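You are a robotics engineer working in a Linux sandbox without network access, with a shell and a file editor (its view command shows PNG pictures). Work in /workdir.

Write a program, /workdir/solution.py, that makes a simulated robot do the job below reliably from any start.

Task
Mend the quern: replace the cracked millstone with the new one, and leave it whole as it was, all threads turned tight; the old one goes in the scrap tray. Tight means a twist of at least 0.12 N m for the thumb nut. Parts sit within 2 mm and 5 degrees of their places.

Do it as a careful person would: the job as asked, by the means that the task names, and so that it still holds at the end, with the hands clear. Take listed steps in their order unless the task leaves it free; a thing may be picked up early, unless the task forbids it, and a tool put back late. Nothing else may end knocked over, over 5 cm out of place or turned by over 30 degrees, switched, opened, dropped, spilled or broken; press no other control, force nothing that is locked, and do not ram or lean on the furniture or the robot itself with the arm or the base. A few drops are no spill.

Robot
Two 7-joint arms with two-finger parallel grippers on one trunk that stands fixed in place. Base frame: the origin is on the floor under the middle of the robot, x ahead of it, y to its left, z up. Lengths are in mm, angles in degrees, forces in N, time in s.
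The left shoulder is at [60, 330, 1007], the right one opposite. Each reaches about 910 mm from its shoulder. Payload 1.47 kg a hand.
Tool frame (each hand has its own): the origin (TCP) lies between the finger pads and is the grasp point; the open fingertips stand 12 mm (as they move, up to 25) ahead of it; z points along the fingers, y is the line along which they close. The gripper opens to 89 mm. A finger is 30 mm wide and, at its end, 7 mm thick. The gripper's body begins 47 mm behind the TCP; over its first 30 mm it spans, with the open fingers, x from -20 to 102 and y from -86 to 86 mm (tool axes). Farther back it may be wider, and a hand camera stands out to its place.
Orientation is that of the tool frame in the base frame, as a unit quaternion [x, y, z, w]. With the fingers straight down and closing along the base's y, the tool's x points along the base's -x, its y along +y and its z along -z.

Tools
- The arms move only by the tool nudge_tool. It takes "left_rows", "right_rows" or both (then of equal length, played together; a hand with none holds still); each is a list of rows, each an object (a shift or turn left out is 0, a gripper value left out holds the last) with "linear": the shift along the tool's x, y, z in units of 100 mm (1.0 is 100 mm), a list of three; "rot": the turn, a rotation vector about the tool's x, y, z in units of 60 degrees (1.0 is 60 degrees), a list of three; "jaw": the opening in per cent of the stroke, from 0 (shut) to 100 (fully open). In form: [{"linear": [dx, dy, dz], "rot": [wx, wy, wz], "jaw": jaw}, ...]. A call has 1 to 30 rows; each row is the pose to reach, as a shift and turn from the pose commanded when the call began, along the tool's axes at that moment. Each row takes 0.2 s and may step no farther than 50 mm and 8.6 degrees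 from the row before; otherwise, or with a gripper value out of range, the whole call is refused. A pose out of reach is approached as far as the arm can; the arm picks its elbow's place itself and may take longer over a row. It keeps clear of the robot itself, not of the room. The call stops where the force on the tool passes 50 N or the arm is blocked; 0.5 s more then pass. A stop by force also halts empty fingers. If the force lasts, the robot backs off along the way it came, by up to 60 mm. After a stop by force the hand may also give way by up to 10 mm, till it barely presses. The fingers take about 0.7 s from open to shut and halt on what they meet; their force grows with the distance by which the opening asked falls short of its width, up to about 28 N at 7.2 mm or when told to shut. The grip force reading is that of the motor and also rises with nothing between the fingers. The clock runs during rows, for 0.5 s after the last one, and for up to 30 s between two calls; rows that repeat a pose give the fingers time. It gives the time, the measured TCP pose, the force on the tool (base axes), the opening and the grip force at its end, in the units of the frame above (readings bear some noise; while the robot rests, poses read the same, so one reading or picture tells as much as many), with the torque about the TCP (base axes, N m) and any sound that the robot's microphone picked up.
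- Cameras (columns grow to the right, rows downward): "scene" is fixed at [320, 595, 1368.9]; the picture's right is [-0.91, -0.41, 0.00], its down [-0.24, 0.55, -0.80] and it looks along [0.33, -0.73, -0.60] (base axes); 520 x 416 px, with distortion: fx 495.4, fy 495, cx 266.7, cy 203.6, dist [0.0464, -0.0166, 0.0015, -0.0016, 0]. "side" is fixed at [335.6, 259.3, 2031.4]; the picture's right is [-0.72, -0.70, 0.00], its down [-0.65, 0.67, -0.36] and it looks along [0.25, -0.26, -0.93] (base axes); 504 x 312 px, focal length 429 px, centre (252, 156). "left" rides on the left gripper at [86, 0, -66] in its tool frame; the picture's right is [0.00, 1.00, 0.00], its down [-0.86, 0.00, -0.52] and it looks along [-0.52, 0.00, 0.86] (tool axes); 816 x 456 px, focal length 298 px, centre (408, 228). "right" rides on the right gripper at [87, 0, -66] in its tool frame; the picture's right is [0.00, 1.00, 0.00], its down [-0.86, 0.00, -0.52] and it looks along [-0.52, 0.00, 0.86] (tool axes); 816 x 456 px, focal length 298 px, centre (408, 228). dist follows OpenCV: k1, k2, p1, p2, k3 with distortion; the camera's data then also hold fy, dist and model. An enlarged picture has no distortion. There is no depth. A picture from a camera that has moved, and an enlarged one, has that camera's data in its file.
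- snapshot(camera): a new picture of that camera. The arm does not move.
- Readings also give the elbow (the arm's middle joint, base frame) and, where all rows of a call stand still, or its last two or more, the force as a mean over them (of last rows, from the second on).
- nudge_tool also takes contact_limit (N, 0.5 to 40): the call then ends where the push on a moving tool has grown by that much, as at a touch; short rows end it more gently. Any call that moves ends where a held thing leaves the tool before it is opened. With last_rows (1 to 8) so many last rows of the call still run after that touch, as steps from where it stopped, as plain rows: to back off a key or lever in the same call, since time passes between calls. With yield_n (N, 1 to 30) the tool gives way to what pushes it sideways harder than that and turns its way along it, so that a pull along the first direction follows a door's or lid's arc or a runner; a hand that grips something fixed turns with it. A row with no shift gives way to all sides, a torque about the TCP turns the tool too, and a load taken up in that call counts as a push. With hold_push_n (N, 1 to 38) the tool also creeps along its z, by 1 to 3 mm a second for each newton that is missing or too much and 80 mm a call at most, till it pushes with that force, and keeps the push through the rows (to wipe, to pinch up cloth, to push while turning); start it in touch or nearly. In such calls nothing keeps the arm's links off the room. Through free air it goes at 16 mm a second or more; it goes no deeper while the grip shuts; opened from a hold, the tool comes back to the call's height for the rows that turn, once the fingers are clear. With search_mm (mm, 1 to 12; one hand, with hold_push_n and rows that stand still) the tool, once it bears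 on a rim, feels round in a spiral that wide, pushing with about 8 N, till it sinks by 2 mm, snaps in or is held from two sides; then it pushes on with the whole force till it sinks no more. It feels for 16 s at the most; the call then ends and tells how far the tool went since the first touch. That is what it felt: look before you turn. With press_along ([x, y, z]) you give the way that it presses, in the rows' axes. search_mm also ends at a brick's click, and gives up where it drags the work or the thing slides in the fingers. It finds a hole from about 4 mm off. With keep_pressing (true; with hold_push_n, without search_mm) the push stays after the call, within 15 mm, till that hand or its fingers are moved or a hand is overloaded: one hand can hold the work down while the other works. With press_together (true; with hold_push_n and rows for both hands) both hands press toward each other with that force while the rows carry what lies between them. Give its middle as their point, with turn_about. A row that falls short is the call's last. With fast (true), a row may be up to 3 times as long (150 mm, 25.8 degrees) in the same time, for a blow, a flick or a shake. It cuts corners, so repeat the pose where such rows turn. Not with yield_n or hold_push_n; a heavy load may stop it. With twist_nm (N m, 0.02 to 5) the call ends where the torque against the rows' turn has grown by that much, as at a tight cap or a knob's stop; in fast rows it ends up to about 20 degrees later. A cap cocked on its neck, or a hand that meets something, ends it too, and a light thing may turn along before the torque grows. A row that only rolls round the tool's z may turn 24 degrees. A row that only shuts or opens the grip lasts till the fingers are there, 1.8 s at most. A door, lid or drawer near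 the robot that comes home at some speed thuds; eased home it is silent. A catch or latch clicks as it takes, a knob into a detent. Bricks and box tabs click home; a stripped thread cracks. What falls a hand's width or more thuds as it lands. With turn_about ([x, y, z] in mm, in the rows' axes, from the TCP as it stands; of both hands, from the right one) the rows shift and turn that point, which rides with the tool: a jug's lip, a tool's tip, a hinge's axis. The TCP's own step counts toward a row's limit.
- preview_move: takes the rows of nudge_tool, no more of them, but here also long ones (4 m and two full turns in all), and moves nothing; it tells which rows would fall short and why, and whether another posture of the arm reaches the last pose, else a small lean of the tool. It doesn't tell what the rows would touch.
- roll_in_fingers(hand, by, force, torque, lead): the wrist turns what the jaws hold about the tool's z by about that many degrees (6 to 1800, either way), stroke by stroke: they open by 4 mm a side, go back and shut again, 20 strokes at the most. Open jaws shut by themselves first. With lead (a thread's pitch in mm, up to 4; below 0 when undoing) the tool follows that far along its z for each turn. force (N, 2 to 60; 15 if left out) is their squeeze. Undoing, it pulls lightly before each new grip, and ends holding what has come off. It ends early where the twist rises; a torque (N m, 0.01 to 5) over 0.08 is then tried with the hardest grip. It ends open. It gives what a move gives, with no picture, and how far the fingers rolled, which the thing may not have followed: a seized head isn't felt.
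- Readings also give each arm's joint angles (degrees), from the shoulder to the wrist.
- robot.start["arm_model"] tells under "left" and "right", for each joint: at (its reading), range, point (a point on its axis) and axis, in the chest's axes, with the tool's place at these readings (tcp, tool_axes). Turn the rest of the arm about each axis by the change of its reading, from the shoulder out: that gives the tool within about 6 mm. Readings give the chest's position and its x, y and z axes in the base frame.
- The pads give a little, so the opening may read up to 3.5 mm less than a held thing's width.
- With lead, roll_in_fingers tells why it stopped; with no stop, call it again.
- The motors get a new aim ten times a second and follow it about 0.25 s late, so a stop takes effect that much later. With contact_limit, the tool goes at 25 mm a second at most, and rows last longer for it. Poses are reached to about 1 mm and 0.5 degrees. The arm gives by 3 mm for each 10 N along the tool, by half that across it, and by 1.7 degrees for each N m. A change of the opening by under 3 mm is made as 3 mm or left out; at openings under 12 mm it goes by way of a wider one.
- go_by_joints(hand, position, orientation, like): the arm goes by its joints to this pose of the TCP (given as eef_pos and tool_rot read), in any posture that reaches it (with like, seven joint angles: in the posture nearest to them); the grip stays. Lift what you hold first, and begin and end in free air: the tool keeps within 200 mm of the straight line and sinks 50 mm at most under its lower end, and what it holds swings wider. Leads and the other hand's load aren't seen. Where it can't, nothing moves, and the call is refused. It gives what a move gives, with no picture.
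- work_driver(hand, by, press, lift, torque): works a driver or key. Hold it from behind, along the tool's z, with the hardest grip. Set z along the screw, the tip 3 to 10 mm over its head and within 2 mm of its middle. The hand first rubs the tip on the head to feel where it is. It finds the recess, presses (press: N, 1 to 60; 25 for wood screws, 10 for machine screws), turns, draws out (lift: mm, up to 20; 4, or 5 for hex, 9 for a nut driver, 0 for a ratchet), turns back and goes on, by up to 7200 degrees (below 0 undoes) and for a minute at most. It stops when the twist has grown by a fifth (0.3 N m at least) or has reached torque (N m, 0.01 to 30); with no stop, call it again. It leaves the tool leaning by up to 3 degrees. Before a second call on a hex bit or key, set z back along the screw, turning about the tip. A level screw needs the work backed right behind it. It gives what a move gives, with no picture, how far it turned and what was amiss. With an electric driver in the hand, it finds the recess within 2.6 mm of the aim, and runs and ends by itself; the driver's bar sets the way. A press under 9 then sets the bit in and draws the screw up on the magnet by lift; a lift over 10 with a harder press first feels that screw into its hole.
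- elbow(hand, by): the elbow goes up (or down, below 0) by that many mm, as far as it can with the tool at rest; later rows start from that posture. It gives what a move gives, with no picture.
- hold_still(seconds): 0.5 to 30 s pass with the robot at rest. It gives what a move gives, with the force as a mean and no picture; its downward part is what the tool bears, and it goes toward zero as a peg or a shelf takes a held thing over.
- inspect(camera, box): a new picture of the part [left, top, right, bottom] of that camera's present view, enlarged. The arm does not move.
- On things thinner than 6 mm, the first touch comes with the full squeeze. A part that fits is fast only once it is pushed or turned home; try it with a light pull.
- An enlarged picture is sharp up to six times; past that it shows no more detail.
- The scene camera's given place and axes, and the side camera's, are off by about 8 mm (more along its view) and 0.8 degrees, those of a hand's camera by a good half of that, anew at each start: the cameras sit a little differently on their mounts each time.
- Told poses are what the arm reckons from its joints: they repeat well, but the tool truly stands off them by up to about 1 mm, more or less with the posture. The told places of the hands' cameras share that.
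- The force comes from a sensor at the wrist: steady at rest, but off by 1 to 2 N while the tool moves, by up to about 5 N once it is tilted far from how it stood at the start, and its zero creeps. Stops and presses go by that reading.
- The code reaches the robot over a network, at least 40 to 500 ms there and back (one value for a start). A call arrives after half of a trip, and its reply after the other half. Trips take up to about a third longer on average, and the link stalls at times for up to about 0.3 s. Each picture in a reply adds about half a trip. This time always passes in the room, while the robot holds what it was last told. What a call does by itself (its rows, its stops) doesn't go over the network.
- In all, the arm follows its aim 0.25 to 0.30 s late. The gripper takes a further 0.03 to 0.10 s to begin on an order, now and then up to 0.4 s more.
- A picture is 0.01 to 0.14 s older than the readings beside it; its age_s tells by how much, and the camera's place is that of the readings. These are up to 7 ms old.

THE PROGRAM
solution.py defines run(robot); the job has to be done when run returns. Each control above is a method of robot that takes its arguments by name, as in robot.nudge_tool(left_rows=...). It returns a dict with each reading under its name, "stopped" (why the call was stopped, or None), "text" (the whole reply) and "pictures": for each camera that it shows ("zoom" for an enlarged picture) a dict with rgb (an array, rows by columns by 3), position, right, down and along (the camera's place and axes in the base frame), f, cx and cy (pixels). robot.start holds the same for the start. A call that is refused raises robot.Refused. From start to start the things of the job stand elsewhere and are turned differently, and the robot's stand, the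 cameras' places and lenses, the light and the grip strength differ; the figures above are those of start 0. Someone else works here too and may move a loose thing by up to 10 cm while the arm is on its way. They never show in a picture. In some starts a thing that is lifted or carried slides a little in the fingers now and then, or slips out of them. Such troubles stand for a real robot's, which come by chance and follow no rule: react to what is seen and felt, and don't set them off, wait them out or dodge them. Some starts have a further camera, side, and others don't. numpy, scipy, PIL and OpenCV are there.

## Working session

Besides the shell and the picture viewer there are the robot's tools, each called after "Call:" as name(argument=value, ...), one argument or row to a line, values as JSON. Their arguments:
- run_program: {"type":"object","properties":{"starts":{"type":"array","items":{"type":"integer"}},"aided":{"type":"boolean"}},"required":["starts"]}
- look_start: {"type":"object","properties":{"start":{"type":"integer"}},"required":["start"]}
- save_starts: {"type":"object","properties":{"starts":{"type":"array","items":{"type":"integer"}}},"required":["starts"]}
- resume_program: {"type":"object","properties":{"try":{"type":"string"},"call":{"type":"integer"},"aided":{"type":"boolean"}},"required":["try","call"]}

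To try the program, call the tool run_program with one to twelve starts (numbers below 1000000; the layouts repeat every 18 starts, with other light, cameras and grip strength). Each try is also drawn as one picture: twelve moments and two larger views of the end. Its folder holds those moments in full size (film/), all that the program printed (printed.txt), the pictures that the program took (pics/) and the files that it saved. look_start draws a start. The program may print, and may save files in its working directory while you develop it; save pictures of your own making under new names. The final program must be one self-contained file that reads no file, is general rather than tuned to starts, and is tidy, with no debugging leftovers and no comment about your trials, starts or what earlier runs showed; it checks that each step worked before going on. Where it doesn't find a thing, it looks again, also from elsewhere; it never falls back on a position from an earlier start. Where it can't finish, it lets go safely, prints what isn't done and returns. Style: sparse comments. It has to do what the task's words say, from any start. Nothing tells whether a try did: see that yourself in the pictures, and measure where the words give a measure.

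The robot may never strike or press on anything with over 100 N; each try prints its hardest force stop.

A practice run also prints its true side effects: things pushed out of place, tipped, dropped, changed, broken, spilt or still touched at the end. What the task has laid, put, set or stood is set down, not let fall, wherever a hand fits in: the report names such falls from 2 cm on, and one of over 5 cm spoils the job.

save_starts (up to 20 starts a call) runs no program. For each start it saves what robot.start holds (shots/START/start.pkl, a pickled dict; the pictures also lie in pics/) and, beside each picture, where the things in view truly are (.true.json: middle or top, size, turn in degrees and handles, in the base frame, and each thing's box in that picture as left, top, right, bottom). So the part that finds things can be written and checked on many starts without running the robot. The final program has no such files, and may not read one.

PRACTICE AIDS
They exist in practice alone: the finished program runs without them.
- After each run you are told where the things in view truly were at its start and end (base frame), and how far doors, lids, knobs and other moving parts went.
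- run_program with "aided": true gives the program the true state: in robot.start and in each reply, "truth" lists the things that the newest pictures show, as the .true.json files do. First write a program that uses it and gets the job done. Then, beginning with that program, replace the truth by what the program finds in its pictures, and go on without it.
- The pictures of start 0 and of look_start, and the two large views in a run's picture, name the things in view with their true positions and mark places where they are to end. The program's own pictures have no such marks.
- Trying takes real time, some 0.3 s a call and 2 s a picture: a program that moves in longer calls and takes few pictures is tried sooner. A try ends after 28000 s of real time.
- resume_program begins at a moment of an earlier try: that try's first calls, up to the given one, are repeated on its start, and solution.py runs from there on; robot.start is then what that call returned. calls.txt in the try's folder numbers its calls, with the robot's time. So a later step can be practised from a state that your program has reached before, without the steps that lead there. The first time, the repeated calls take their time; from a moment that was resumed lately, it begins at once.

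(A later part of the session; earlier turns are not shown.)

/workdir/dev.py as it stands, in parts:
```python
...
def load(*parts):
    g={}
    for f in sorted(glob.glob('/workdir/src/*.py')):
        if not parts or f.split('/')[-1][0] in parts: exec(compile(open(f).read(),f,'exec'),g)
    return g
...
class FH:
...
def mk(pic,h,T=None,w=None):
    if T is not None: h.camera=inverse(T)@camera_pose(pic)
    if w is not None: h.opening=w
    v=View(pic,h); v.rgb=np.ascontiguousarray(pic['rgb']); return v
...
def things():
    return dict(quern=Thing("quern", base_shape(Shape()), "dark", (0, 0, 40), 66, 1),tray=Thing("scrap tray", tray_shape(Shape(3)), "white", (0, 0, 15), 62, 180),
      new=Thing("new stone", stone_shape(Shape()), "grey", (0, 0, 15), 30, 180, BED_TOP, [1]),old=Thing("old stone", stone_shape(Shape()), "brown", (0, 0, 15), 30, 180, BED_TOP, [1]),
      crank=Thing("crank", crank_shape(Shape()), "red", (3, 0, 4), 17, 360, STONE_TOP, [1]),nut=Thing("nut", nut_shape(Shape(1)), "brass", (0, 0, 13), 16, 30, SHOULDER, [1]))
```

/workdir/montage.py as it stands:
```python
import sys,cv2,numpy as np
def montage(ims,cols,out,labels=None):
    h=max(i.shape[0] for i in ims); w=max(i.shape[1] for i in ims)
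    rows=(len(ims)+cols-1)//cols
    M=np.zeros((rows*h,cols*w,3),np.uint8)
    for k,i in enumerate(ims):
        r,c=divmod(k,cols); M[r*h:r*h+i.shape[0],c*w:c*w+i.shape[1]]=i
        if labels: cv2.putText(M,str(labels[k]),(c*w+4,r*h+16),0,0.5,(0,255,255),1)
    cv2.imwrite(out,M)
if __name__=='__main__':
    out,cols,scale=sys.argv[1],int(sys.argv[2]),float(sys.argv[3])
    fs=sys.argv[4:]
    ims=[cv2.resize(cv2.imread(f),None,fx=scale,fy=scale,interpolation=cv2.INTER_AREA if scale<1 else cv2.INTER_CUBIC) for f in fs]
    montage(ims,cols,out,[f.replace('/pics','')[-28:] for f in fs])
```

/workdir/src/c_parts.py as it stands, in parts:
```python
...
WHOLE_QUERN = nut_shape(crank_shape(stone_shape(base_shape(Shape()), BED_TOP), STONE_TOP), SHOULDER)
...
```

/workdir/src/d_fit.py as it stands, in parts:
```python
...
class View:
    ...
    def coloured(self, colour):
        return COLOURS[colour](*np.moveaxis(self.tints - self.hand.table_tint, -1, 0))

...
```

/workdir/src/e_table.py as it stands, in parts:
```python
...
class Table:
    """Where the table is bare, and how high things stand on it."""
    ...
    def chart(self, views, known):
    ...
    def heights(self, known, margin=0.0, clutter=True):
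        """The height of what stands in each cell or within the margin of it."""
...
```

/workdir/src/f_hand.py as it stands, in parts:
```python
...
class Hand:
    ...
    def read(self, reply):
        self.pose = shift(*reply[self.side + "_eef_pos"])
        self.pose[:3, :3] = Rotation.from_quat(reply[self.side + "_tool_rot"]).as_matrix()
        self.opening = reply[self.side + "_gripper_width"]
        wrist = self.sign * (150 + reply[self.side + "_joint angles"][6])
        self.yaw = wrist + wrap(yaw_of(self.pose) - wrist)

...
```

```bash
cd /workdir && ls runs/009_start3 | head -50 && cut -c1-190 runs/009_start3/log.txt | head -220
```

```text
calls.txt
film
film.png
log.txt
pics
printed.txt
solution.py
state_034_lambda.pkz
view_001.pkl
view_002.pkl
view_003.pkl
view_004.pkl
view_005.pkl
view_006.pkl
view_007.pkl
view_008.pkl
view_009.pkl
view_010.pkl
view_011.pkl
view_012.pkl
view_013.pkl
view_014.pkl
view_015.pkl
view_016.pkl
view_017.pkl
view_018.pkl
view_019.pkl
view_020.pkl
view_021.pkl
view_022.pkl
view_023.pkl
view_024.pkl
view_025.pkl
view_026.pkl
view_027.pkl
view_028.pkl
view_029.pkl
view_030.pkl
view_031.pkl
view_032.pkl
view_033.pkl
   0.0 #0   get_bearings()
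   0.0 #0    table_height([view1, view2]) -> 746.00  
   0.0 #0    table_tint(view1, 746.00) -> [-0.10000000149011612, -0.10000000149011612, 5.199999809265137]  
   0.0 #0    table_tint(view2, 746.00) -> [-0.0, -0.20000000298023224, 5.300000190734863]  
   0.0 #0    patches quern [[847.5, 33.0, 771.0], [682.5, -49.5, 771.0], [352.5, -297.0, 771.0], [352.5, 49.5, 771.0]]
   0.0 #0    calibrate_on((847.5 33.0 746.0 y-0.0 t0.0))
   0.0 #0     circle(left, (847.5 33.0 746.0 y-0.0 t0.0))
   0.0 #0      travel(left, (654.2 89.6 1016.0 y20.0 t0.0), 88.70)
   1.6 #1       move(right, [(412.9 -208.9 1029.4 y-0.0 t0.0)], 20) ->  at (412.6 -209.0 1029.1 y-0.0 t0.0) w88.7 
   3.7 #2       move(right, [(400.0 -360.0 1066.0 y-30.0 t0.0) of 6], 37, None) ->  at (400.0 -360.0 1065.9 y-30.0 t179.8) w88.7 
   6.2 #3       move(left, [(654.2 89.6 1016.0 y20.0 t0.0) of 8], 37, 88.70) ->  at (654.2 89.1 1015.5 y20.0 t179.8) w88.7 
   6.2 #4      look(left, [847.5, 33.0, 806.0], 130) -> view3  
   6.2 #4      sight_quern(view3, (847.5 33.0 746.0 y-0.0 t0.0)) -> (866.6 39.2 699.2 y-134.4 t5.9)  cpu 2.1
   6.2 #4      match [view3] (866.6 39.2 699.2 y-134.4 t5.9) 0.35
   6.2 #4     calibrate_on -> False 
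   6.2 #4    calibrate_on((682.5 -49.5 746.0 y-0.0 t0.0))
   6.2 #4     circle(right, (682.5 -49.5 746.0 y-0.0 t0.0))
   6.2 #4      travel(right, (635.8 -48.3 1016.0 y-20.0 t0.0), 88.70)
   9.7 #5       move(left, [(654.2 89.4 1020.4 y20.0 t0.0)], 20) ->  at (654.0 89.2 1020.0 y20.0 t179.7) w88.7 
  13.0 #6       move(left, [(400.0 360.0 1066.0 y30.0 t0.0) of 12], 37, None) ->  at (399.3 360.2 1065.9 y30.1 t179.7) w88.7 
  16.3 #7       move(right, [(635.8 -48.3 1016.0 y-20.0 t0.0) of 12], 37, 88.70) ->  at (636.0 -48.2 1015.5 y-20.1 t179.9) w88.7 
  16.3 #8      look(right, [682.5, -49.5, 806.0], 130) -> view4  
  16.3 #8      sight_quern(view4, (682.5 -49.5 746.0 y-0.0 t0.0)) -> (683.9 -53.9 743.2 y-94.6 t0.4)  cpu 2.1
  16.3 #8      match [view4] (683.9 -53.9 743.2 y-94.6 t0.4) 0.72
  16.3 #8      travel(right, (662.2 -41.1 943.2 y-20.0 t0.0), 88.70)
  20.3 #9       move(right, [(644.6 -45.9 1015.9 y-20.0 t0.0), (653.4 -43.5 991.6 y-20.0 t0.0), (662.2 -41.1 967.4 y-20.0 t0.0), (662.2 -41.1 943.2 y-20.0 t0.0)], 37, 88.70) ->  at (662.3 -4
  20.3 #10     look(right, [683.9, -53.9, 803.2], 85) -> view5  
  20.3 #10     sight_quern(view5, (683.9 -53.9 743.2 y-94.6 t0.4)) -> (683.6 -54.2 743.1 y-94.7 t0.4)  cpu 2.0
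  20.3 #10     match [view5] (683.6 -54.2 743.1 y-94.7 t0.4) 0.63
  20.3 #10     travel(right, (651.6 -69.1 958.1 y-110.0 t0.0), 88.70)
  26.1 #11      move(right, [(651.6 -69.1 958.1 y-110.0 t0.0) of 13], 37, 88.70) ->  at (651.6 -68.4 957.9 y-110.0 t179.9) w88.7 
  26.1 #12     look(right, [683.6, -54.2, 803.1], 85) -> view6  
  26.1 #12     sight_quern(view6, (683.6 -54.2 743.1 y-94.7 t0.4)) -> (679.5 -51.4 743.0 y-94.5 t0.3)  cpu 2.0
  26.1 #12     match [view6] (679.5 -51.4 743.0 y-94.5 t0.3) 0.73
  26.1 #12     travel(right, (677.2 -70.8 938.0 y160.0 t0.0), 88.70)
  31.9 #13      move(right, [(677.2 -70.8 938.0 y160.0 t0.0) of 13], 37, 88.70) ->  at (677.2 -70.9 938.3 y160.1 t179.8) w88.7 
  31.9 #14     look(right, [679.5, -51.4, 803.0], 85) -> view7  
  31.9 #14     sight_quern(view7, (679.5 -51.4 743.0 y-94.5 t0.3)) -> (682.8 -47.2 742.9 y-94.3 t0.5)  cpu 2.1
  31.9 #14     match [view7] (682.8 -47.2 742.9 y-94.3 t0.5) 0.67
  31.9 #14     travel(right, (671.8 -73.9 957.9 y70.0 t0.0), 88.70)
  37.8 #15      move(right, [(671.8 -73.9 957.9 y70.0 t0.0) of 13], 37, 88.70) ->  at (671.7 -73.3 957.7 y70.0 t179.8) w88.7 
  37.8 #16     look(right, [682.8, -47.2, 802.9], 85) -> view8  
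  37.8 #16     sight_quern(view8, (682.8 -47.2 742.9 y-94.3 t0.5)) -> (686.9 -50.1 742.8 y-94.5 t0.5)  cpu 2.1
  37.8 #16     match [view8] (686.9 -50.1 742.8 y-94.5 t0.5) 0.68
  37.8 #16     circle -> [[(643.3 -154.9 1023.4 y-20.0 t149.1), (-5.9 -46.9 299.0 y76.9 t149.0)] of 5] 
  37.8 #16    calibrate(right, [[(643.3 -154.9 1023.4 y-20.0 t149.1), (-5.9 -46.9 299.0 y76.9 t149.0)] of 5]) -> (683.3 -50.6 743.0 y-94.4 t0.0)  
  37.8 #16    travel(right, (683.3 -50.6 912.3 y160.0 t0.0), 0)
  43.7 #17     move(right, [(683.3 -50.6 912.3 y160.0 t0.0) of 13], 37, 0) ->  at (683.6 -50.6 912.3 y159.8 t179.9) w0.0 
  44.6 #18    set_jaws(right, 0) -> None at (683.6 -50.6 912.5 y159.7 t179.9) w0.0 
  49.1 #19        stop: stopped in row 19 (right hand): the force on the tool changed by as much as was asked; the commanded pose now lies on the row's line, as far along as 
  49.1 #19     move(right, [(683.3 -50.6 876.3 y160.0 t0.0)], 1.50, contact_limit=2.50) -> touch at (683.7 -51.1 887.2 y160.2 t0.0) w0.0 
  50.4 #20        stop: stopped in row 3 (right hand): the force on the tool changed by as much as was asked; the commanded pose now lies on the row's line, as far along as t
  50.4 #20     move(right, [(683.3 -50.6 876.3 y160.0 t0.0)], 1.50, contact_limit=2.50) -> touch at (683.7 -51.1 887.2 y160.2 t179.9) w0.0 
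  50.4 #20    feel(right, (683.3 -50.6 876.3 y160.0 t0.0), 2.50) -> 10.88 at (683.7 -51.1 887.2 y160.2 t179.9) w0.0 
  51.7 #21    move(right, [(683.3 -50.6 940.3 y160.0 t0.0)]) ->  at (683.2 -50.4 940.4 y160.2 t0.0) w0.0 
  51.7 #21    calibrate(right, [[(643.3 -154.9 1023.4 y-20.0 t149.1), (-5.9 -46.9 299.0 y76.9 t149.0)] of 5], 739.92) -> (683.3 -50.6 739.9 y-94.5 t0.0)  
  51.7 #21    circle(left, (683.3 -50.6 739.9 y-94.5 t0.0))
  51.7 #21     travel(left, (597.9 -23.4 1009.9 y20.0 t0.0), 88.70)
  52.8 #22      move(right, [(683.3 -50.6 945.8 y160.0 t0.0)], 20) ->  at (683.3 -50.2 945.0 y160.2 t179.9) w0.0 
  59.1 #24      move(right, [(400.0 -360.0 1059.9 y-30.0 t0.0) of 23], 37, None) ->  at (400.3 -360.4 1059.2 y-29.9 t179.8) w0.0 
  62.8 #25      move(left, [(597.9 -23.4 1009.9 y20.0 t0.0) of 14], 37, 88.70) ->  at (598.1 -23.7 1010.6 y20.3 t179.8) w88.7 
  62.8 #26     look(left, [683.3, -50.6, 799.9], 130) -> view9  
  62.8 #26     sight_quern(view9, (683.3 -50.6 739.9 y-94.5 t0.0)) -> (676.3 -51.0 738.3 y-94.8 t0.4)  cpu 2.0
  62.8 #26     match [view9] (676.3 -51.0 738.3 y-94.8 t0.4) 0.65
  62.8 #26     travel(left, (638.5 -6.7 938.3 y20.0 t0.0), 88.70)
  66.9 #27      move(left, [(611.5 -17.9 1010.1 y20.0 t0.0), (625.0 -12.3 986.2 y20.0 t0.0), (638.5 -6.7 962.2 y20.0 t0.0), (638.5 -6.7 938.3 y20.0 t0.0)], 37, 88.70) ->  at (638.7 -6.6 938.
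  66.9 #28     look(left, [676.3, -51.0, 798.3], 85) -> view10  
  66.9 #28     sight_quern(view10, (676.3 -51.0 738.3 y-94.8 t0.4)) -> (676.6 -50.6 739.0 y-94.6 t0.3)  cpu 2.1
  66.9 #28     match [view10] (676.6 -50.6 739.0 y-94.6 t0.3) 0.61
  66.9 #28     travel(left, (641.8 8.9 954.0 y110.0 t0.0), 88.70)
  72.8 #29      move(left, [(641.8 8.9 954.0 y110.0 t0.0) of 13], 37, 88.70) ->  at (641.6 9.5 954.8 y110.1 t179.7) w88.7 
  72.8 #30     look(left, [676.6, -50.6, 799.0], 85) -> view11  
  72.8 #30     sight_quern(view11, (676.6 -50.6 739.0 y-94.6 t0.3)) -> (681.1 -55.7 738.4 y-95.0 t0.2)  cpu 1.7
  72.8 #30     match [view11] (681.1 -55.7 738.4 y-95.0 t0.2) 0.81
  72.8 #30     travel(left, (638.9 -8.7 933.4 y-160.0 t0.0), 88.70)
  78.2 #31      move(left, [(638.9 -8.7 933.4 y-160.0 t0.0) of 13], 37, 88.70) ->  at (639.3 -8.4 933.8 y-160.0 t179.9) w88.7 
  78.2 #32     look(left, [681.1, -55.7, 798.4], 85) -> view12  
  78.2 #32     sight_quern(view12, (681.1 -55.7 738.4 y-95.0 t0.2)) -> (686.1 -51.1 738.1 y-94.4 t0.4)  cpu 1.9
  78.2 #32     match [view12] (686.1 -51.1 738.1 y-94.4 t0.4) 0.66
  78.2 #32     travel(left, (616.3 -34.1 953.1 y-70.0 t0.0), 88.70)
  83.9 #33      move(left, [(616.3 -34.1 953.1 y-70.0 t0.0) of 13], 37, 88.70) ->  at (616.8 -33.8 953.0 y-70.2 t179.6) w88.7 
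  83.9 #34     look(left, [686.1, -51.1, 798.1], 85) -> view13  
  83.9 #34     sight_quern(view13, (686.1 -51.1 738.1 y-94.4 t0.4)) -> (681.7 -46.4 738.5 y-94.9 t0.5)  cpu 2.1
  83.9 #34     match [view13] (681.7 -46.4 738.5 y-94.9 t0.5) 0.61
  83.9 #34     circle -> [[(587.7 46.8 1019.5 y-160.3 t148.8), (55.7 -43.1 302.5 y-68.8 t148.4)] of 5] 
  83.9 #34    calibrate(left, [[(587.7 46.8 1019.5 y-160.3 t148.8), (55.7 -43.1 302.5 y-68.8 t148.4)] of 5], 739.92) -> (681.6 -51.1 739.9 y-94.7 t0.0)  
  83.9 #34    calibrate_on -> True 
  83.9 #34  ==== STEP <lambda> [('right', [4.68, -3.39, 1.65, -0.06, -0.23, -0.25]), ('left', [-2.01, 3.55, 0.74, -0.18, 0.05, -0.06])]
  83.9 #34  find()
  83.9 #34   survey(0)
  83.9 #34    travel(right, (523.3 -280.6 1049.9 y-10.0 t170.0), 88.70)
  87.5 #35     move(left, [(616.4 -34.0 956.3 y-70.1 t0.1)], 20) ->  at (616.7 -34.0 956.3 y-70.3 t179.7) w88.7 
  95.9 #37     move(left, [(400.0 360.0 1059.9 y30.0 t0.0) of 34], 37, None) ->  at (399.6 360.0 1059.7 y30.3 t179.9) w88.7 
  98.0 #38     move(right, [(523.3 -280.6 1049.9 y-10.0 t170.0) of 6], 37, 88.70) ->  at (523.8 -280.7 1049.8 y-9.9 t169.9) w88.7 
  98.0 #39    look(right) -> view14  
  98.0 #39    travel(right, (491.2 88.2 1049.9 y-10.0 t170.0), 88.70)
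 101.2 #40     move(right, [(491.2 88.2 1049.9 y-10.0 t170.0) of 12], 37, 88.70) -> short at (496.2 40.2 1050.5 y-10.2 t170.1) w88.7 
 101.2 #41    look(right) -> view15  
 101.2 #41    travel(right, (627.5 -21.0 1049.9 y-90.0 t170.0), 88.70)
 104.7 #42     move(right, [(627.5 -21.0 1049.9 y-90.0 t170.0) of 12], 37, 88.70) ->  at (627.8 -21.5 1049.9 y-89.9 t170.0) w88.7 
 104.7 #43    look(right) -> view16  
 104.7 #43    match [view14, view15, view16] (683.3 -50.6 739.9 y-94.5 t0.0) 0.70
 104.7 #43    survey -> [view14, view15, view16] 
 104.7 #43   patches scrap tray [[646.5, -248.0, 754.9], [848.0, 589.0, 754.9], [832.5, 139.5, 754.9], [925.5, -46.5, 754.9]]
 104.7 #43   examine(scrap tray, [646.5, -248.0, 754.9], 0)
 104.7 #43    travel(right, (646.5 -248.0 871.9 y-30.0 t0.0), 88.70)
 108.3 #44     move(right, [(646.5 -248.0 876.8 y-30.0 t0.0) of 11], 37, 88.70) ->  at (645.7 -248.7 876.4 y-30.1 t0.0) w88.7 
 108.3 #45    look(right, [646.5, -248.0, 754.9], 107) -> view17  
 108.3 #45    travel(right, (646.5 -248.0 871.9 y-120.0 t0.0), 88.70)
 109.6 #46     move(right, [(646.3 -248.2 880.7 y-30.0 t0.0)], 20) ->  at (645.4 -248.3 880.5 y-30.1 t0.0) w88.7 
 113.2 #47     move(right, [(646.5 -248.0 883.9 y-120.0 t0.0) of 13], 37, 88.70) ->  at (646.5 -248.5 884.2 y-119.9 t179.8) w88.7 
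 113.2 #48    look(right, [646.5, -248.0, 754.9], 107) -> view18  
 113.2 #48    patches scrap tray [[801.5, -93.0, 754.9], [631.0, -201.5, 754.9]]
 113.2 #48     match [view17, view18] (797.2 -101.6 748.9 y95.7 t0.3) 0.36
 113.2 #48     match [view17, view18] (812.1 -104.2 740.3 y5.8 t0.8) 0.38
 113.2 #48     match [view17, view18] (808.2 -104.5 743.8 y86.6 t0.6) 0.35
 113.2 #48     match [view17, view18] (809.1 -96.3 745.8 y179.7 t2.8) 0.29
 113.2 #48     match [view17, view18] (809.2 -92.0 740.9 y-172.7 t1.7) 0.33
 113.2 #48    recognise([view17, view18], scrap tray, [801.5, -93.0, 754.9], [[shape, (683.3 -50.6 739.9 y-94.5 t0.0)], [shape, (683.3 -50.6 805.9 y-94.5 t0.0)], [shape, (683.3 -50.6 829.9 y
 113.2 #48   examine(scrap tray, [832.5, 139.5, 754.9], 0)
 113.2 #48   survey(1)
 113.2 #48    travel(right, (686.3 -311.7 1049.9 y-90.0 t170.0), 88.70)
 117.0 #49     move(right, [(646.5 -248.1 911.6 y-120.0 t0.0)], 20) ->  at (646.3 -248.2 911.9 y-119.9 t179.8) w88.7 
 119.3 #50     move(right, [(686.3 -311.7 1049.9 y-90.0 t170.0) of 7], 37, 88.70) ->  at (686.1 -311.7 1049.7 y-90.2 t169.9) w88.7 
 119.3 #51    look(right) -> view19  
 119.3 #51    travel(right, (565.9 -2.5 1049.9 y90.0 t170.0), 88.70)
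 125.5 #53     move(right, [(565.9 -2.5 1049.9 y90.0 t170.0) of 24], 37, 88.70) -> short at (576.8 -32.6 1049.6 y105.7 t170.2) w88.7 
 125.5 #54    look(right) -> view20  
 125.5 #54    travel(right, (483.3 -50.6 1049.9 y-10.0 t170.0), 88.70)
 133.7 #56     move(right, [(483.3 -50.6 1049.9 y-10.0 t170.0) of 32], 37, 88.70) ->  at (483.0 -49.7 1050.3 y-10.2 t170.0) w88.7 
 133.7 #57    look(right) -> view21  
 133.7 #57    match [view19, view20, view21] (683.3 -50.6 739.9 y-94.5 t0.0) 0.74
 133.7 #57    survey -> [view19, view20, view21] 
 133.7 #57   patches scrap tray [[646.5, -248.0, 754.9], [925.5, 0.0, 754.9], [925.5, 263.5, 754.9], [925.5, 155.0, 754.9]]
 133.7 #57   examine(scrap tray, [646.5, -248.0, 754.9], 1)
 133.7 #57    travel(right, (646.5 -248.0 871.9 y70.0 t0.0), 88.70)
 143.4 #59     move(right, [(646.5 -248.0 871.9 y70.0 t0.0) of 38], 37, 88.70) ->  at (646.7 -246.9 871.7 y70.0 t179.7) w88.7 
 143.4 #60    look(right, [646.5, -248.0, 754.9], 107) -> view22  
 143.4 #60    travel(right, (646.5 -248.0 871.9 y160.0 t0.0), 88.70)
 147.3 #61     move(right, [(646.5 -248.0 877.4 y160.0 t0.0) of 13], 37, 88.70) ->  at (646.7 -247.8 877.8 y160.0 t179.8) w88.7 
 147.3 #62    look(right, [646.5, -248.0, 754.9], 107) -> view23  
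 147.3 #62    patches scrap tray [[801.5, -93.0, 754.9], [631.0, -217.0, 754.9]]
 147.3 #62     match [view22, view23] (811.2 -84.2 725.7 y104.6 t5.7) 0.21
 147.3 #62     match [view22, view23] (814.5 -83.1 726.0 y106.9 t3.3) 0.21
 147.3 #62     match [view22, view23] (814.0 -99.0 741.2 y3.9 t9.6) 0.24
 147.3 #62     match [view22, view23] (810.8 -96.2 743.2 y-174.9 t10.9) 0.22
 147.3 #62     match [view22, view23] (812.2 -102.7 741.0 y-172.5 t3.4) 0.16
 147.3 #62    recognise([view22, view23], scrap tray, [801.5, -93.0, 754.9], [[shape, (683.3 -50.6 739.9 y-94.5 t0.0)], [shape, (683.3 -50.6 805.9 y-94.5 t0.0)], [shape, (683.3 -50.6 829.9 y
 147.3 #62   examine(scrap tray, [925.5, 0.0, 754.9], 1)
 147.3 #62   examine(scrap tray, [925.5, 263.5, 754.9], 1)
 147.3 #62   survey(2)
 147.3 #62    travel(right, (483.6 74.2 1049.9 y60.0 t170.0), 88.70)
 151.1 #63     move(right, [(646.5 -248.0 902.2 y160.0 t0.1)], 20) ->  at (646.3 -247.4 902.4 y160.0 t179.8) w88.7 
 154.4 #64     move(right, [(483.6 74.2 1049.9 y60.0 t170.0) of 16], 37, 88.70) -> short at (513.4 14.6 1029.1 y78.6 t171.9) w88.7 
 154.4 #65    look(right) -> view24  
 154.4 #65    travel(right, (583.3 -380.6 1049.9 y-70.0 t170.0), 88.70)
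 161.9 #67     move(right, [(583.3 -380.6 1049.9 y-70.0 t170.0) of 28], 37, 88.70) ->  at (583.7 -381.1 1049.8 y-69.8 t170.2) w88.7 
 161.9 #68    look(right) -> view25  
 161.9 #68    travel(right, (676.7 -77.9 1049.9 y-180.0 t170.0), 88.70)
 166.0 #69     move(right, [(676.7 -77.9 1049.9 y-180.0 t170.0) of 15], 37, 88.70) ->  at (677.2 -78.1 1050.3 y179.9 t170.0) w88.7 
 166.0 #70    look(right) -> view26  
 166.0 #70    match [view24, view25, view26] (683.3 -50.6 739.9 y-94.5 t0.0) 0.74
 166.0 #70    survey -> [view24, view25, view26] 
 166.0 #70   patches scrap tray [[646.5, -248.0, 754.9], [925.5, 155.0, 754.9], [832.5, 155.0, 754.9], [925.5, -15.5, 754.9]]
 166.0 #70   examine(scrap tray, [646.5, -248.0, 754.9], 2)
 166.0 #70    travel(right, (646.5 -248.0 871.9 y-30.0 t0.0), 88.70)
 172.5 #72     move(right, [(646.5 -248.0 876.8 y-30.0 t0.0) of 22], 37, 88.70) ->  at (646.4 -248.5 876.3 y-30.1 t179.7) w88.7 
 172.5 #73    look(right, [646.5, -248.0, 754.9], 107) -> view27  
 172.5 #73    travel(right, (646.5 -248.0 871.9 y-120.0 t0.0), 88.70)
 176.2 #74     move(right, [(646.5 -248.0 873.5 y-120.0 t0.0) of 13], 37, 88.70) ->  at (646.8 -248.2 873.6 y-119.9 t179.7) w88.7 
 176.2 #75    look(right, [646.5, -248.0, 754.9], 107) -> view28  
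 176.2 #75    patches scrap tray [[801.5, -93.0, 754.9], [631.0, -217.0, 754.9]]
 176.2 #75     match [view27, view28] (801.6 -100.9 747.7 y95.7 t0.5) 0.37
 176.2 #75     match [view27, view28] (814.2 -103.7 738.9 y5.8 t0.7) 0.37
 176.2 #75     match [view27, view28] (810.0 -104.4 742.8 y-174.2 t0.5) 0.38
 176.2 #75     match [view27, view28] (804.3 -97.4 747.4 y95.9 t1.5) 0.36
 176.2 #75     match [view27, view28] (811.6 -94.1 739.2 y-170.3 t1.7) 0.27
 176.2 #75    recognise([view27, view28], scrap tray, [801.5, -93.0, 754.9], [[shape, (683.3 -50.6 739.9 y-94.5 t0.0)], [shape, (683.3 -50.6 805.9 y-94.5 t0.0)], [shape, (683.3 -50.6 829.9 y
 176.2 #75   examine(scrap tray, [925.5, 155.0, 754.9], 2)
 176.2 #75   examine(scrap tray, [832.5, 155.0, 754.9], 2)
 176.2 #75   survey(3)
 176.2 #75    travel(right, (523.3 -280.6 1049.9 y-10.0 t170.0), 88.70)
 180.0 #76     move(right, [(646.6 -248.0 902.1 y-120.0 t0.1)], 20) ->  at (647.0 -248.3 902.7 y-119.7 t179.7) w88.7 
 184.3 #77     move(right, [(523.3 -280.6 1049.9 y-10.0 t170.0) of 17], 37, 88.70) ->  at (523.1 -280.6 1049.9 y-10.1 t170.0) w88.7 
 184.3 #78    look(right) -> view29  
 184.3 #78    travel(right, (491.2 88.2 1049.9 y-10.0 t170.0), 88.70)
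 188.2 #79     move(right, [(491.2 88.2 1049.9 y-10.0 t170.0) of 12], 37, 88.70) -> short at (496.1 39.8 1049.2 y-10.1 t170.1) w88.7 
 188.2 #80    look(right) -> view30  
 188.2 #80    travel(right, (627.5 -21.0 1049.9 y-90.0 t170.0), 88.70)
 192.6 #81     move(right, [(627.5 -21.0 1049.9 y-90.0 t170.0) of 12], 37, 88.70) ->  at (627.0 -20.4 1050.7 y-89.9 t169.9) w88.7 
 192.6 #82    look(right) -> view31  
 192.6 #82    match [view29, view30, view31] (683.3 -50.6 739.9 y-94.5 t0.0) 0.74
 192.6 #82    survey -> [view29, view30, view31] 
 192.6 #82   patches scrap tray [[646.5, -248.0, 754.9], [848.0, 589.0, 754.9], [832.5, 139.5, 754.9], [925.5, -46.5, 754.9]]
 192.6 #82   examine(scrap tray, [646.5, -248.0, 754.9], 3)
 192.6 #82    travel(right, (646.5 -248.0 871.9 y70.0 t0.0), 88.70)
 200.5 #84     move(right, [(646.5 -248.0 878.1 y70.0 t0.0) of 29], 37, 88.70) ->  at (645.8 -247.6 878.4 y70.0 t179.9) w88.7 
 200.5 #85    look(right, [646.5, -248.0, 754.9], 107) -> view32  
 200.5 #85    travel(right, (646.5 -248.0 871.9 y160.0 t0.0), 88.70)
 204.2 #86     move(right, [(646.5 -248.0 872.2 y160.0 t0.0) of 13], 37, 88.70) ->  at (646.4 -247.5 872.8 y160.1 t179.9) w88.7 
 204.2 #87    look(right, [646.5, -248.0, 754.9], 107) -> view33  
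 204.2 #87    patches scrap tray [[801.5, -93.0, 754.9], [631.0, -217.0, 754.9]]
 204.2 #87     match [view32, view33] (810.9 -84.9 730.7 y106.8 t1.1) 0.18
 204.2 #87     match [view32, view33] (818.5 -88.8 730.3 y104.4 t6.4) 0.21
 204.2 #87     match [view32, view33] (814.5 -94.2 741.4 y93.1 t8.2) 0.25
 204.2 #87     match [view32, view33] (813.1 -94.7 740.1 y98.0 t3.8) 0.18
 204.2 #87     match [view32, view33] (813.8 -101.4 746.0 y89.6 t4.0) 0.23
 204.2 #87    recognise([view32, view33], scrap tray, [801.5, -93.0, 754.9], [[shape, (683.3 -50.6 739.9 y-94.5 t0.0)], [shape, (683.3 -50.6 805.9 y-94.5 t0.0)], [shape, (683.3 -50.6 829.9 y
 204.2 #87   examine(scrap tray, [832.5, 139.5, 754.9], 3)
 204.2 #87   !! Failed the scrap tray can't be found
 204.2 #87  clear_off()
 208.1 #88   move(right, [(646.5 -247.9 902.0 y160.0 t0.0)], 20) ->  at (647.0 -247.5 901.8 y160.1 t179.8) w88.7 
 214.3 #90   move(right, [(400.0 -360.0 1059.9 y-30.0 t0.0) of 23], 37, None) ->  at (399.7 -359.8 1059.8 y-30.1 t179.7) w88.7 
 214.3 #90  END cpu 36
```

```bash
cd /workdir && cat >> dev.py <<'EOF'

import zlib
def rview(run,n):
    d=pickle.load(open(glob.glob(f'/workdir/runs/{run}*/view_{n:03d}.pkl')[0],'rb'))
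    h=FH(); h.mount,h.camera,h.opening,h.table_tint,h.grip,h.side=d['mount'],d['camera'],d['opening'],d['tint'],d['grip'],d['side']; h.part=None
    pic=dict(d['pic'],rgb=cv2.imdecode(d['png'],1)[:,:,::-1]); v=mk(pic,h); v.truth=d['truth']; v.partname=d['part']; return v
def sheet(ims,cols,out,scale=1):
    ims=[cv2.resize(i,None,fx=scale,fy=scale,interpolation=cv2.INTER_AREA) if scale!=1 else i for i in ims]
    H=max(i.shape[0] for i in ims); W=max(i.shape[1] for i in ims); rows=-(-len(ims)//cols)
    S=np.zeros((H*rows,W*cols,3),np.uint8)
    for k,i in enumerate(ims): S[k//cols*H:k//cols*H+i.shape[0],k%cols*W:k%cols*W+i.shape[1]]=i if i.ndim==3 else i[...,None]
    cv2.imwrite(out,S)
def label(im,t): cv2.putText(im,str(t),(5,28),0,0.9,(0,0,255),2); return im
PAL=dict(table=(0,160,0),board=(0,200,255),grey=(128,128,128),white=(255,255,255),dark=(120,0,120),brown=(30,70,130),brass=(0,255,255),red=(0,0,255))
def classes(v):
    im=np.zeros(v.rgb.shape,np.uint8)
    for c,p in PAL.items(): im[v.coloured(c)]=p
    return im
def rstate(path):
    return pickle.loads(zlib.decompress(open(glob.glob(path)[0],'rb').read()))
EOF
cat > sv.py <<'EOF'
# sv.py run cols scale [c] n n n   : show views
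from dev import *
run,cols,scale,*ns=sys.argv[1:]
cl='c' in ns; ims=[]
for n in ns:
    if n=='c': continue
    v=rview(run,int(n)); ims.append(label(np.ascontiguousarray(v.rgb[:,:,::-1]),n))
    if cl: ims.append(classes(v))
sheet(ims,int(cols),'v/a.png',float(scale))
EOF
python3 sv.py 009 2 0.7 c 14 16 17 18
```

```text
(no output)
```

View /workdir/v/a.png

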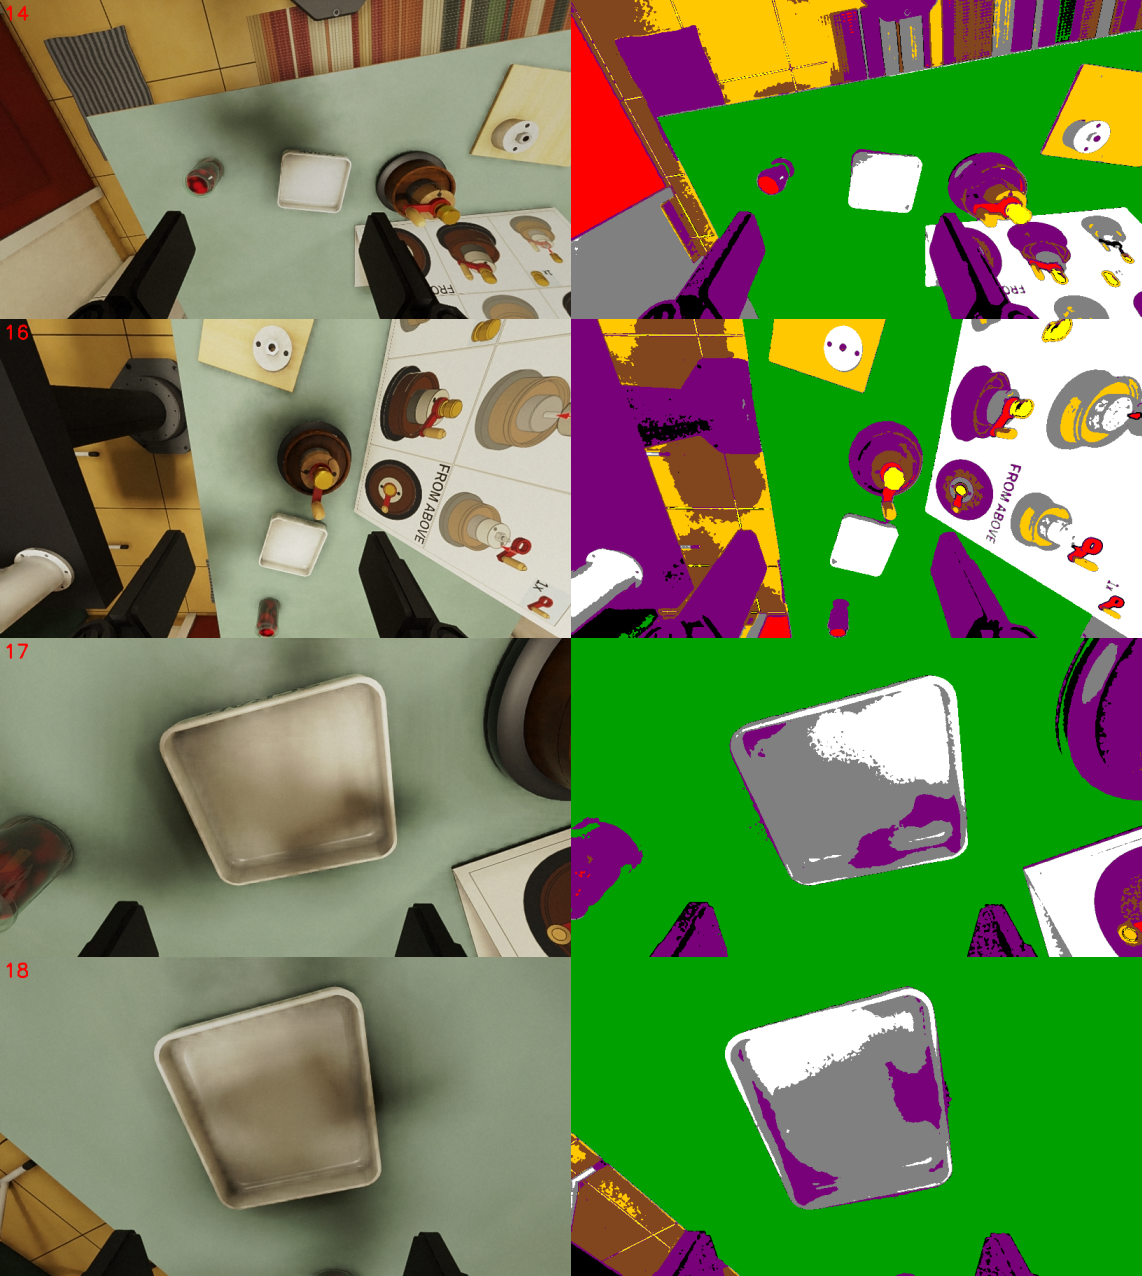

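```bash
cd /workdir && python3 - <<'EOF'
import json,glob
seen={}
for f in glob.glob('/workdir/shots/*/pics/*.true.json'):
    for t in json.load(open(f))['things']:
        seen.setdefault(t['name'],{k:v for k,v in t.items() if k!='box'})
for k,v in seen.items():
    if any(w in k for w in('board','card','guide','sheet','jar')) or 'quern' not in k and 'mill' not in k: print(v)
EOF
cat > t_chart.py <<'EOF'
from dev import *
st=rstate('runs/009*/state_034*'); T=Table(st['z']); th=things()
known=[(WHOLE_QUERN,st['poses']['quern'])]
ims=[]
for ns in ([14,15,16],[19,20,21],[24,25,26]):
    t0=time.time(); T.chart([rview('009',n) for n in ns],known); print(time.time()-t0)
    H=T.heights(known)-T.z
    im=cv2.applyColorMap(np.clip(H,0,255).astype(np.uint8),cv2.COLORMAP_JET); im[T.bare&(H<=0)]=(255,255,255); im[~T.top]=0
    ims.append(im[::-1,::-1])
c=T.cells[T.top]; print(c.min(0),c.max(0))
sheet(ims,2,'v/a.png')
EOF
python3 t_chart.py
```

```text
{'name': 'thumb nut', 'centre': [682.0, -50.0, 851.0], 'size': [28.0, 28.0, 24.0], 'yaw': -94.0, 'tilt': 0, 'foot_top_z': [839.0, 863.0]}
{'name': 'quern parts board', 'centre': [593.0, 183.0, 744.0], 'size': [200.0, 160.0, 8.0], 'yaw': -107.0, 'tilt': 0, 'foot_top_z': [740.0, 748.0]}
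{'name': 'scrap tray', 'centre': [645.0, -244.0, 753.0], 'size': [130.0, 120.0, 26.0], 'yaw': -106.0, 'tilt': 0, 'foot_top_z': [740.0, 766.0]}
{'name': 'cherry jar', 'centre': [590.0, -440.0, 777.0], 'size': [56.0, 56.0, 74.0], 'yaw': -103.0, 'tilt': 0, 'foot_top_z': [740.0, 814.0]}
0.22339820861816406
0.17366909980773926
0.16180729866027832
[ 445. -640.    0.] [1020.  560.    0.]
```

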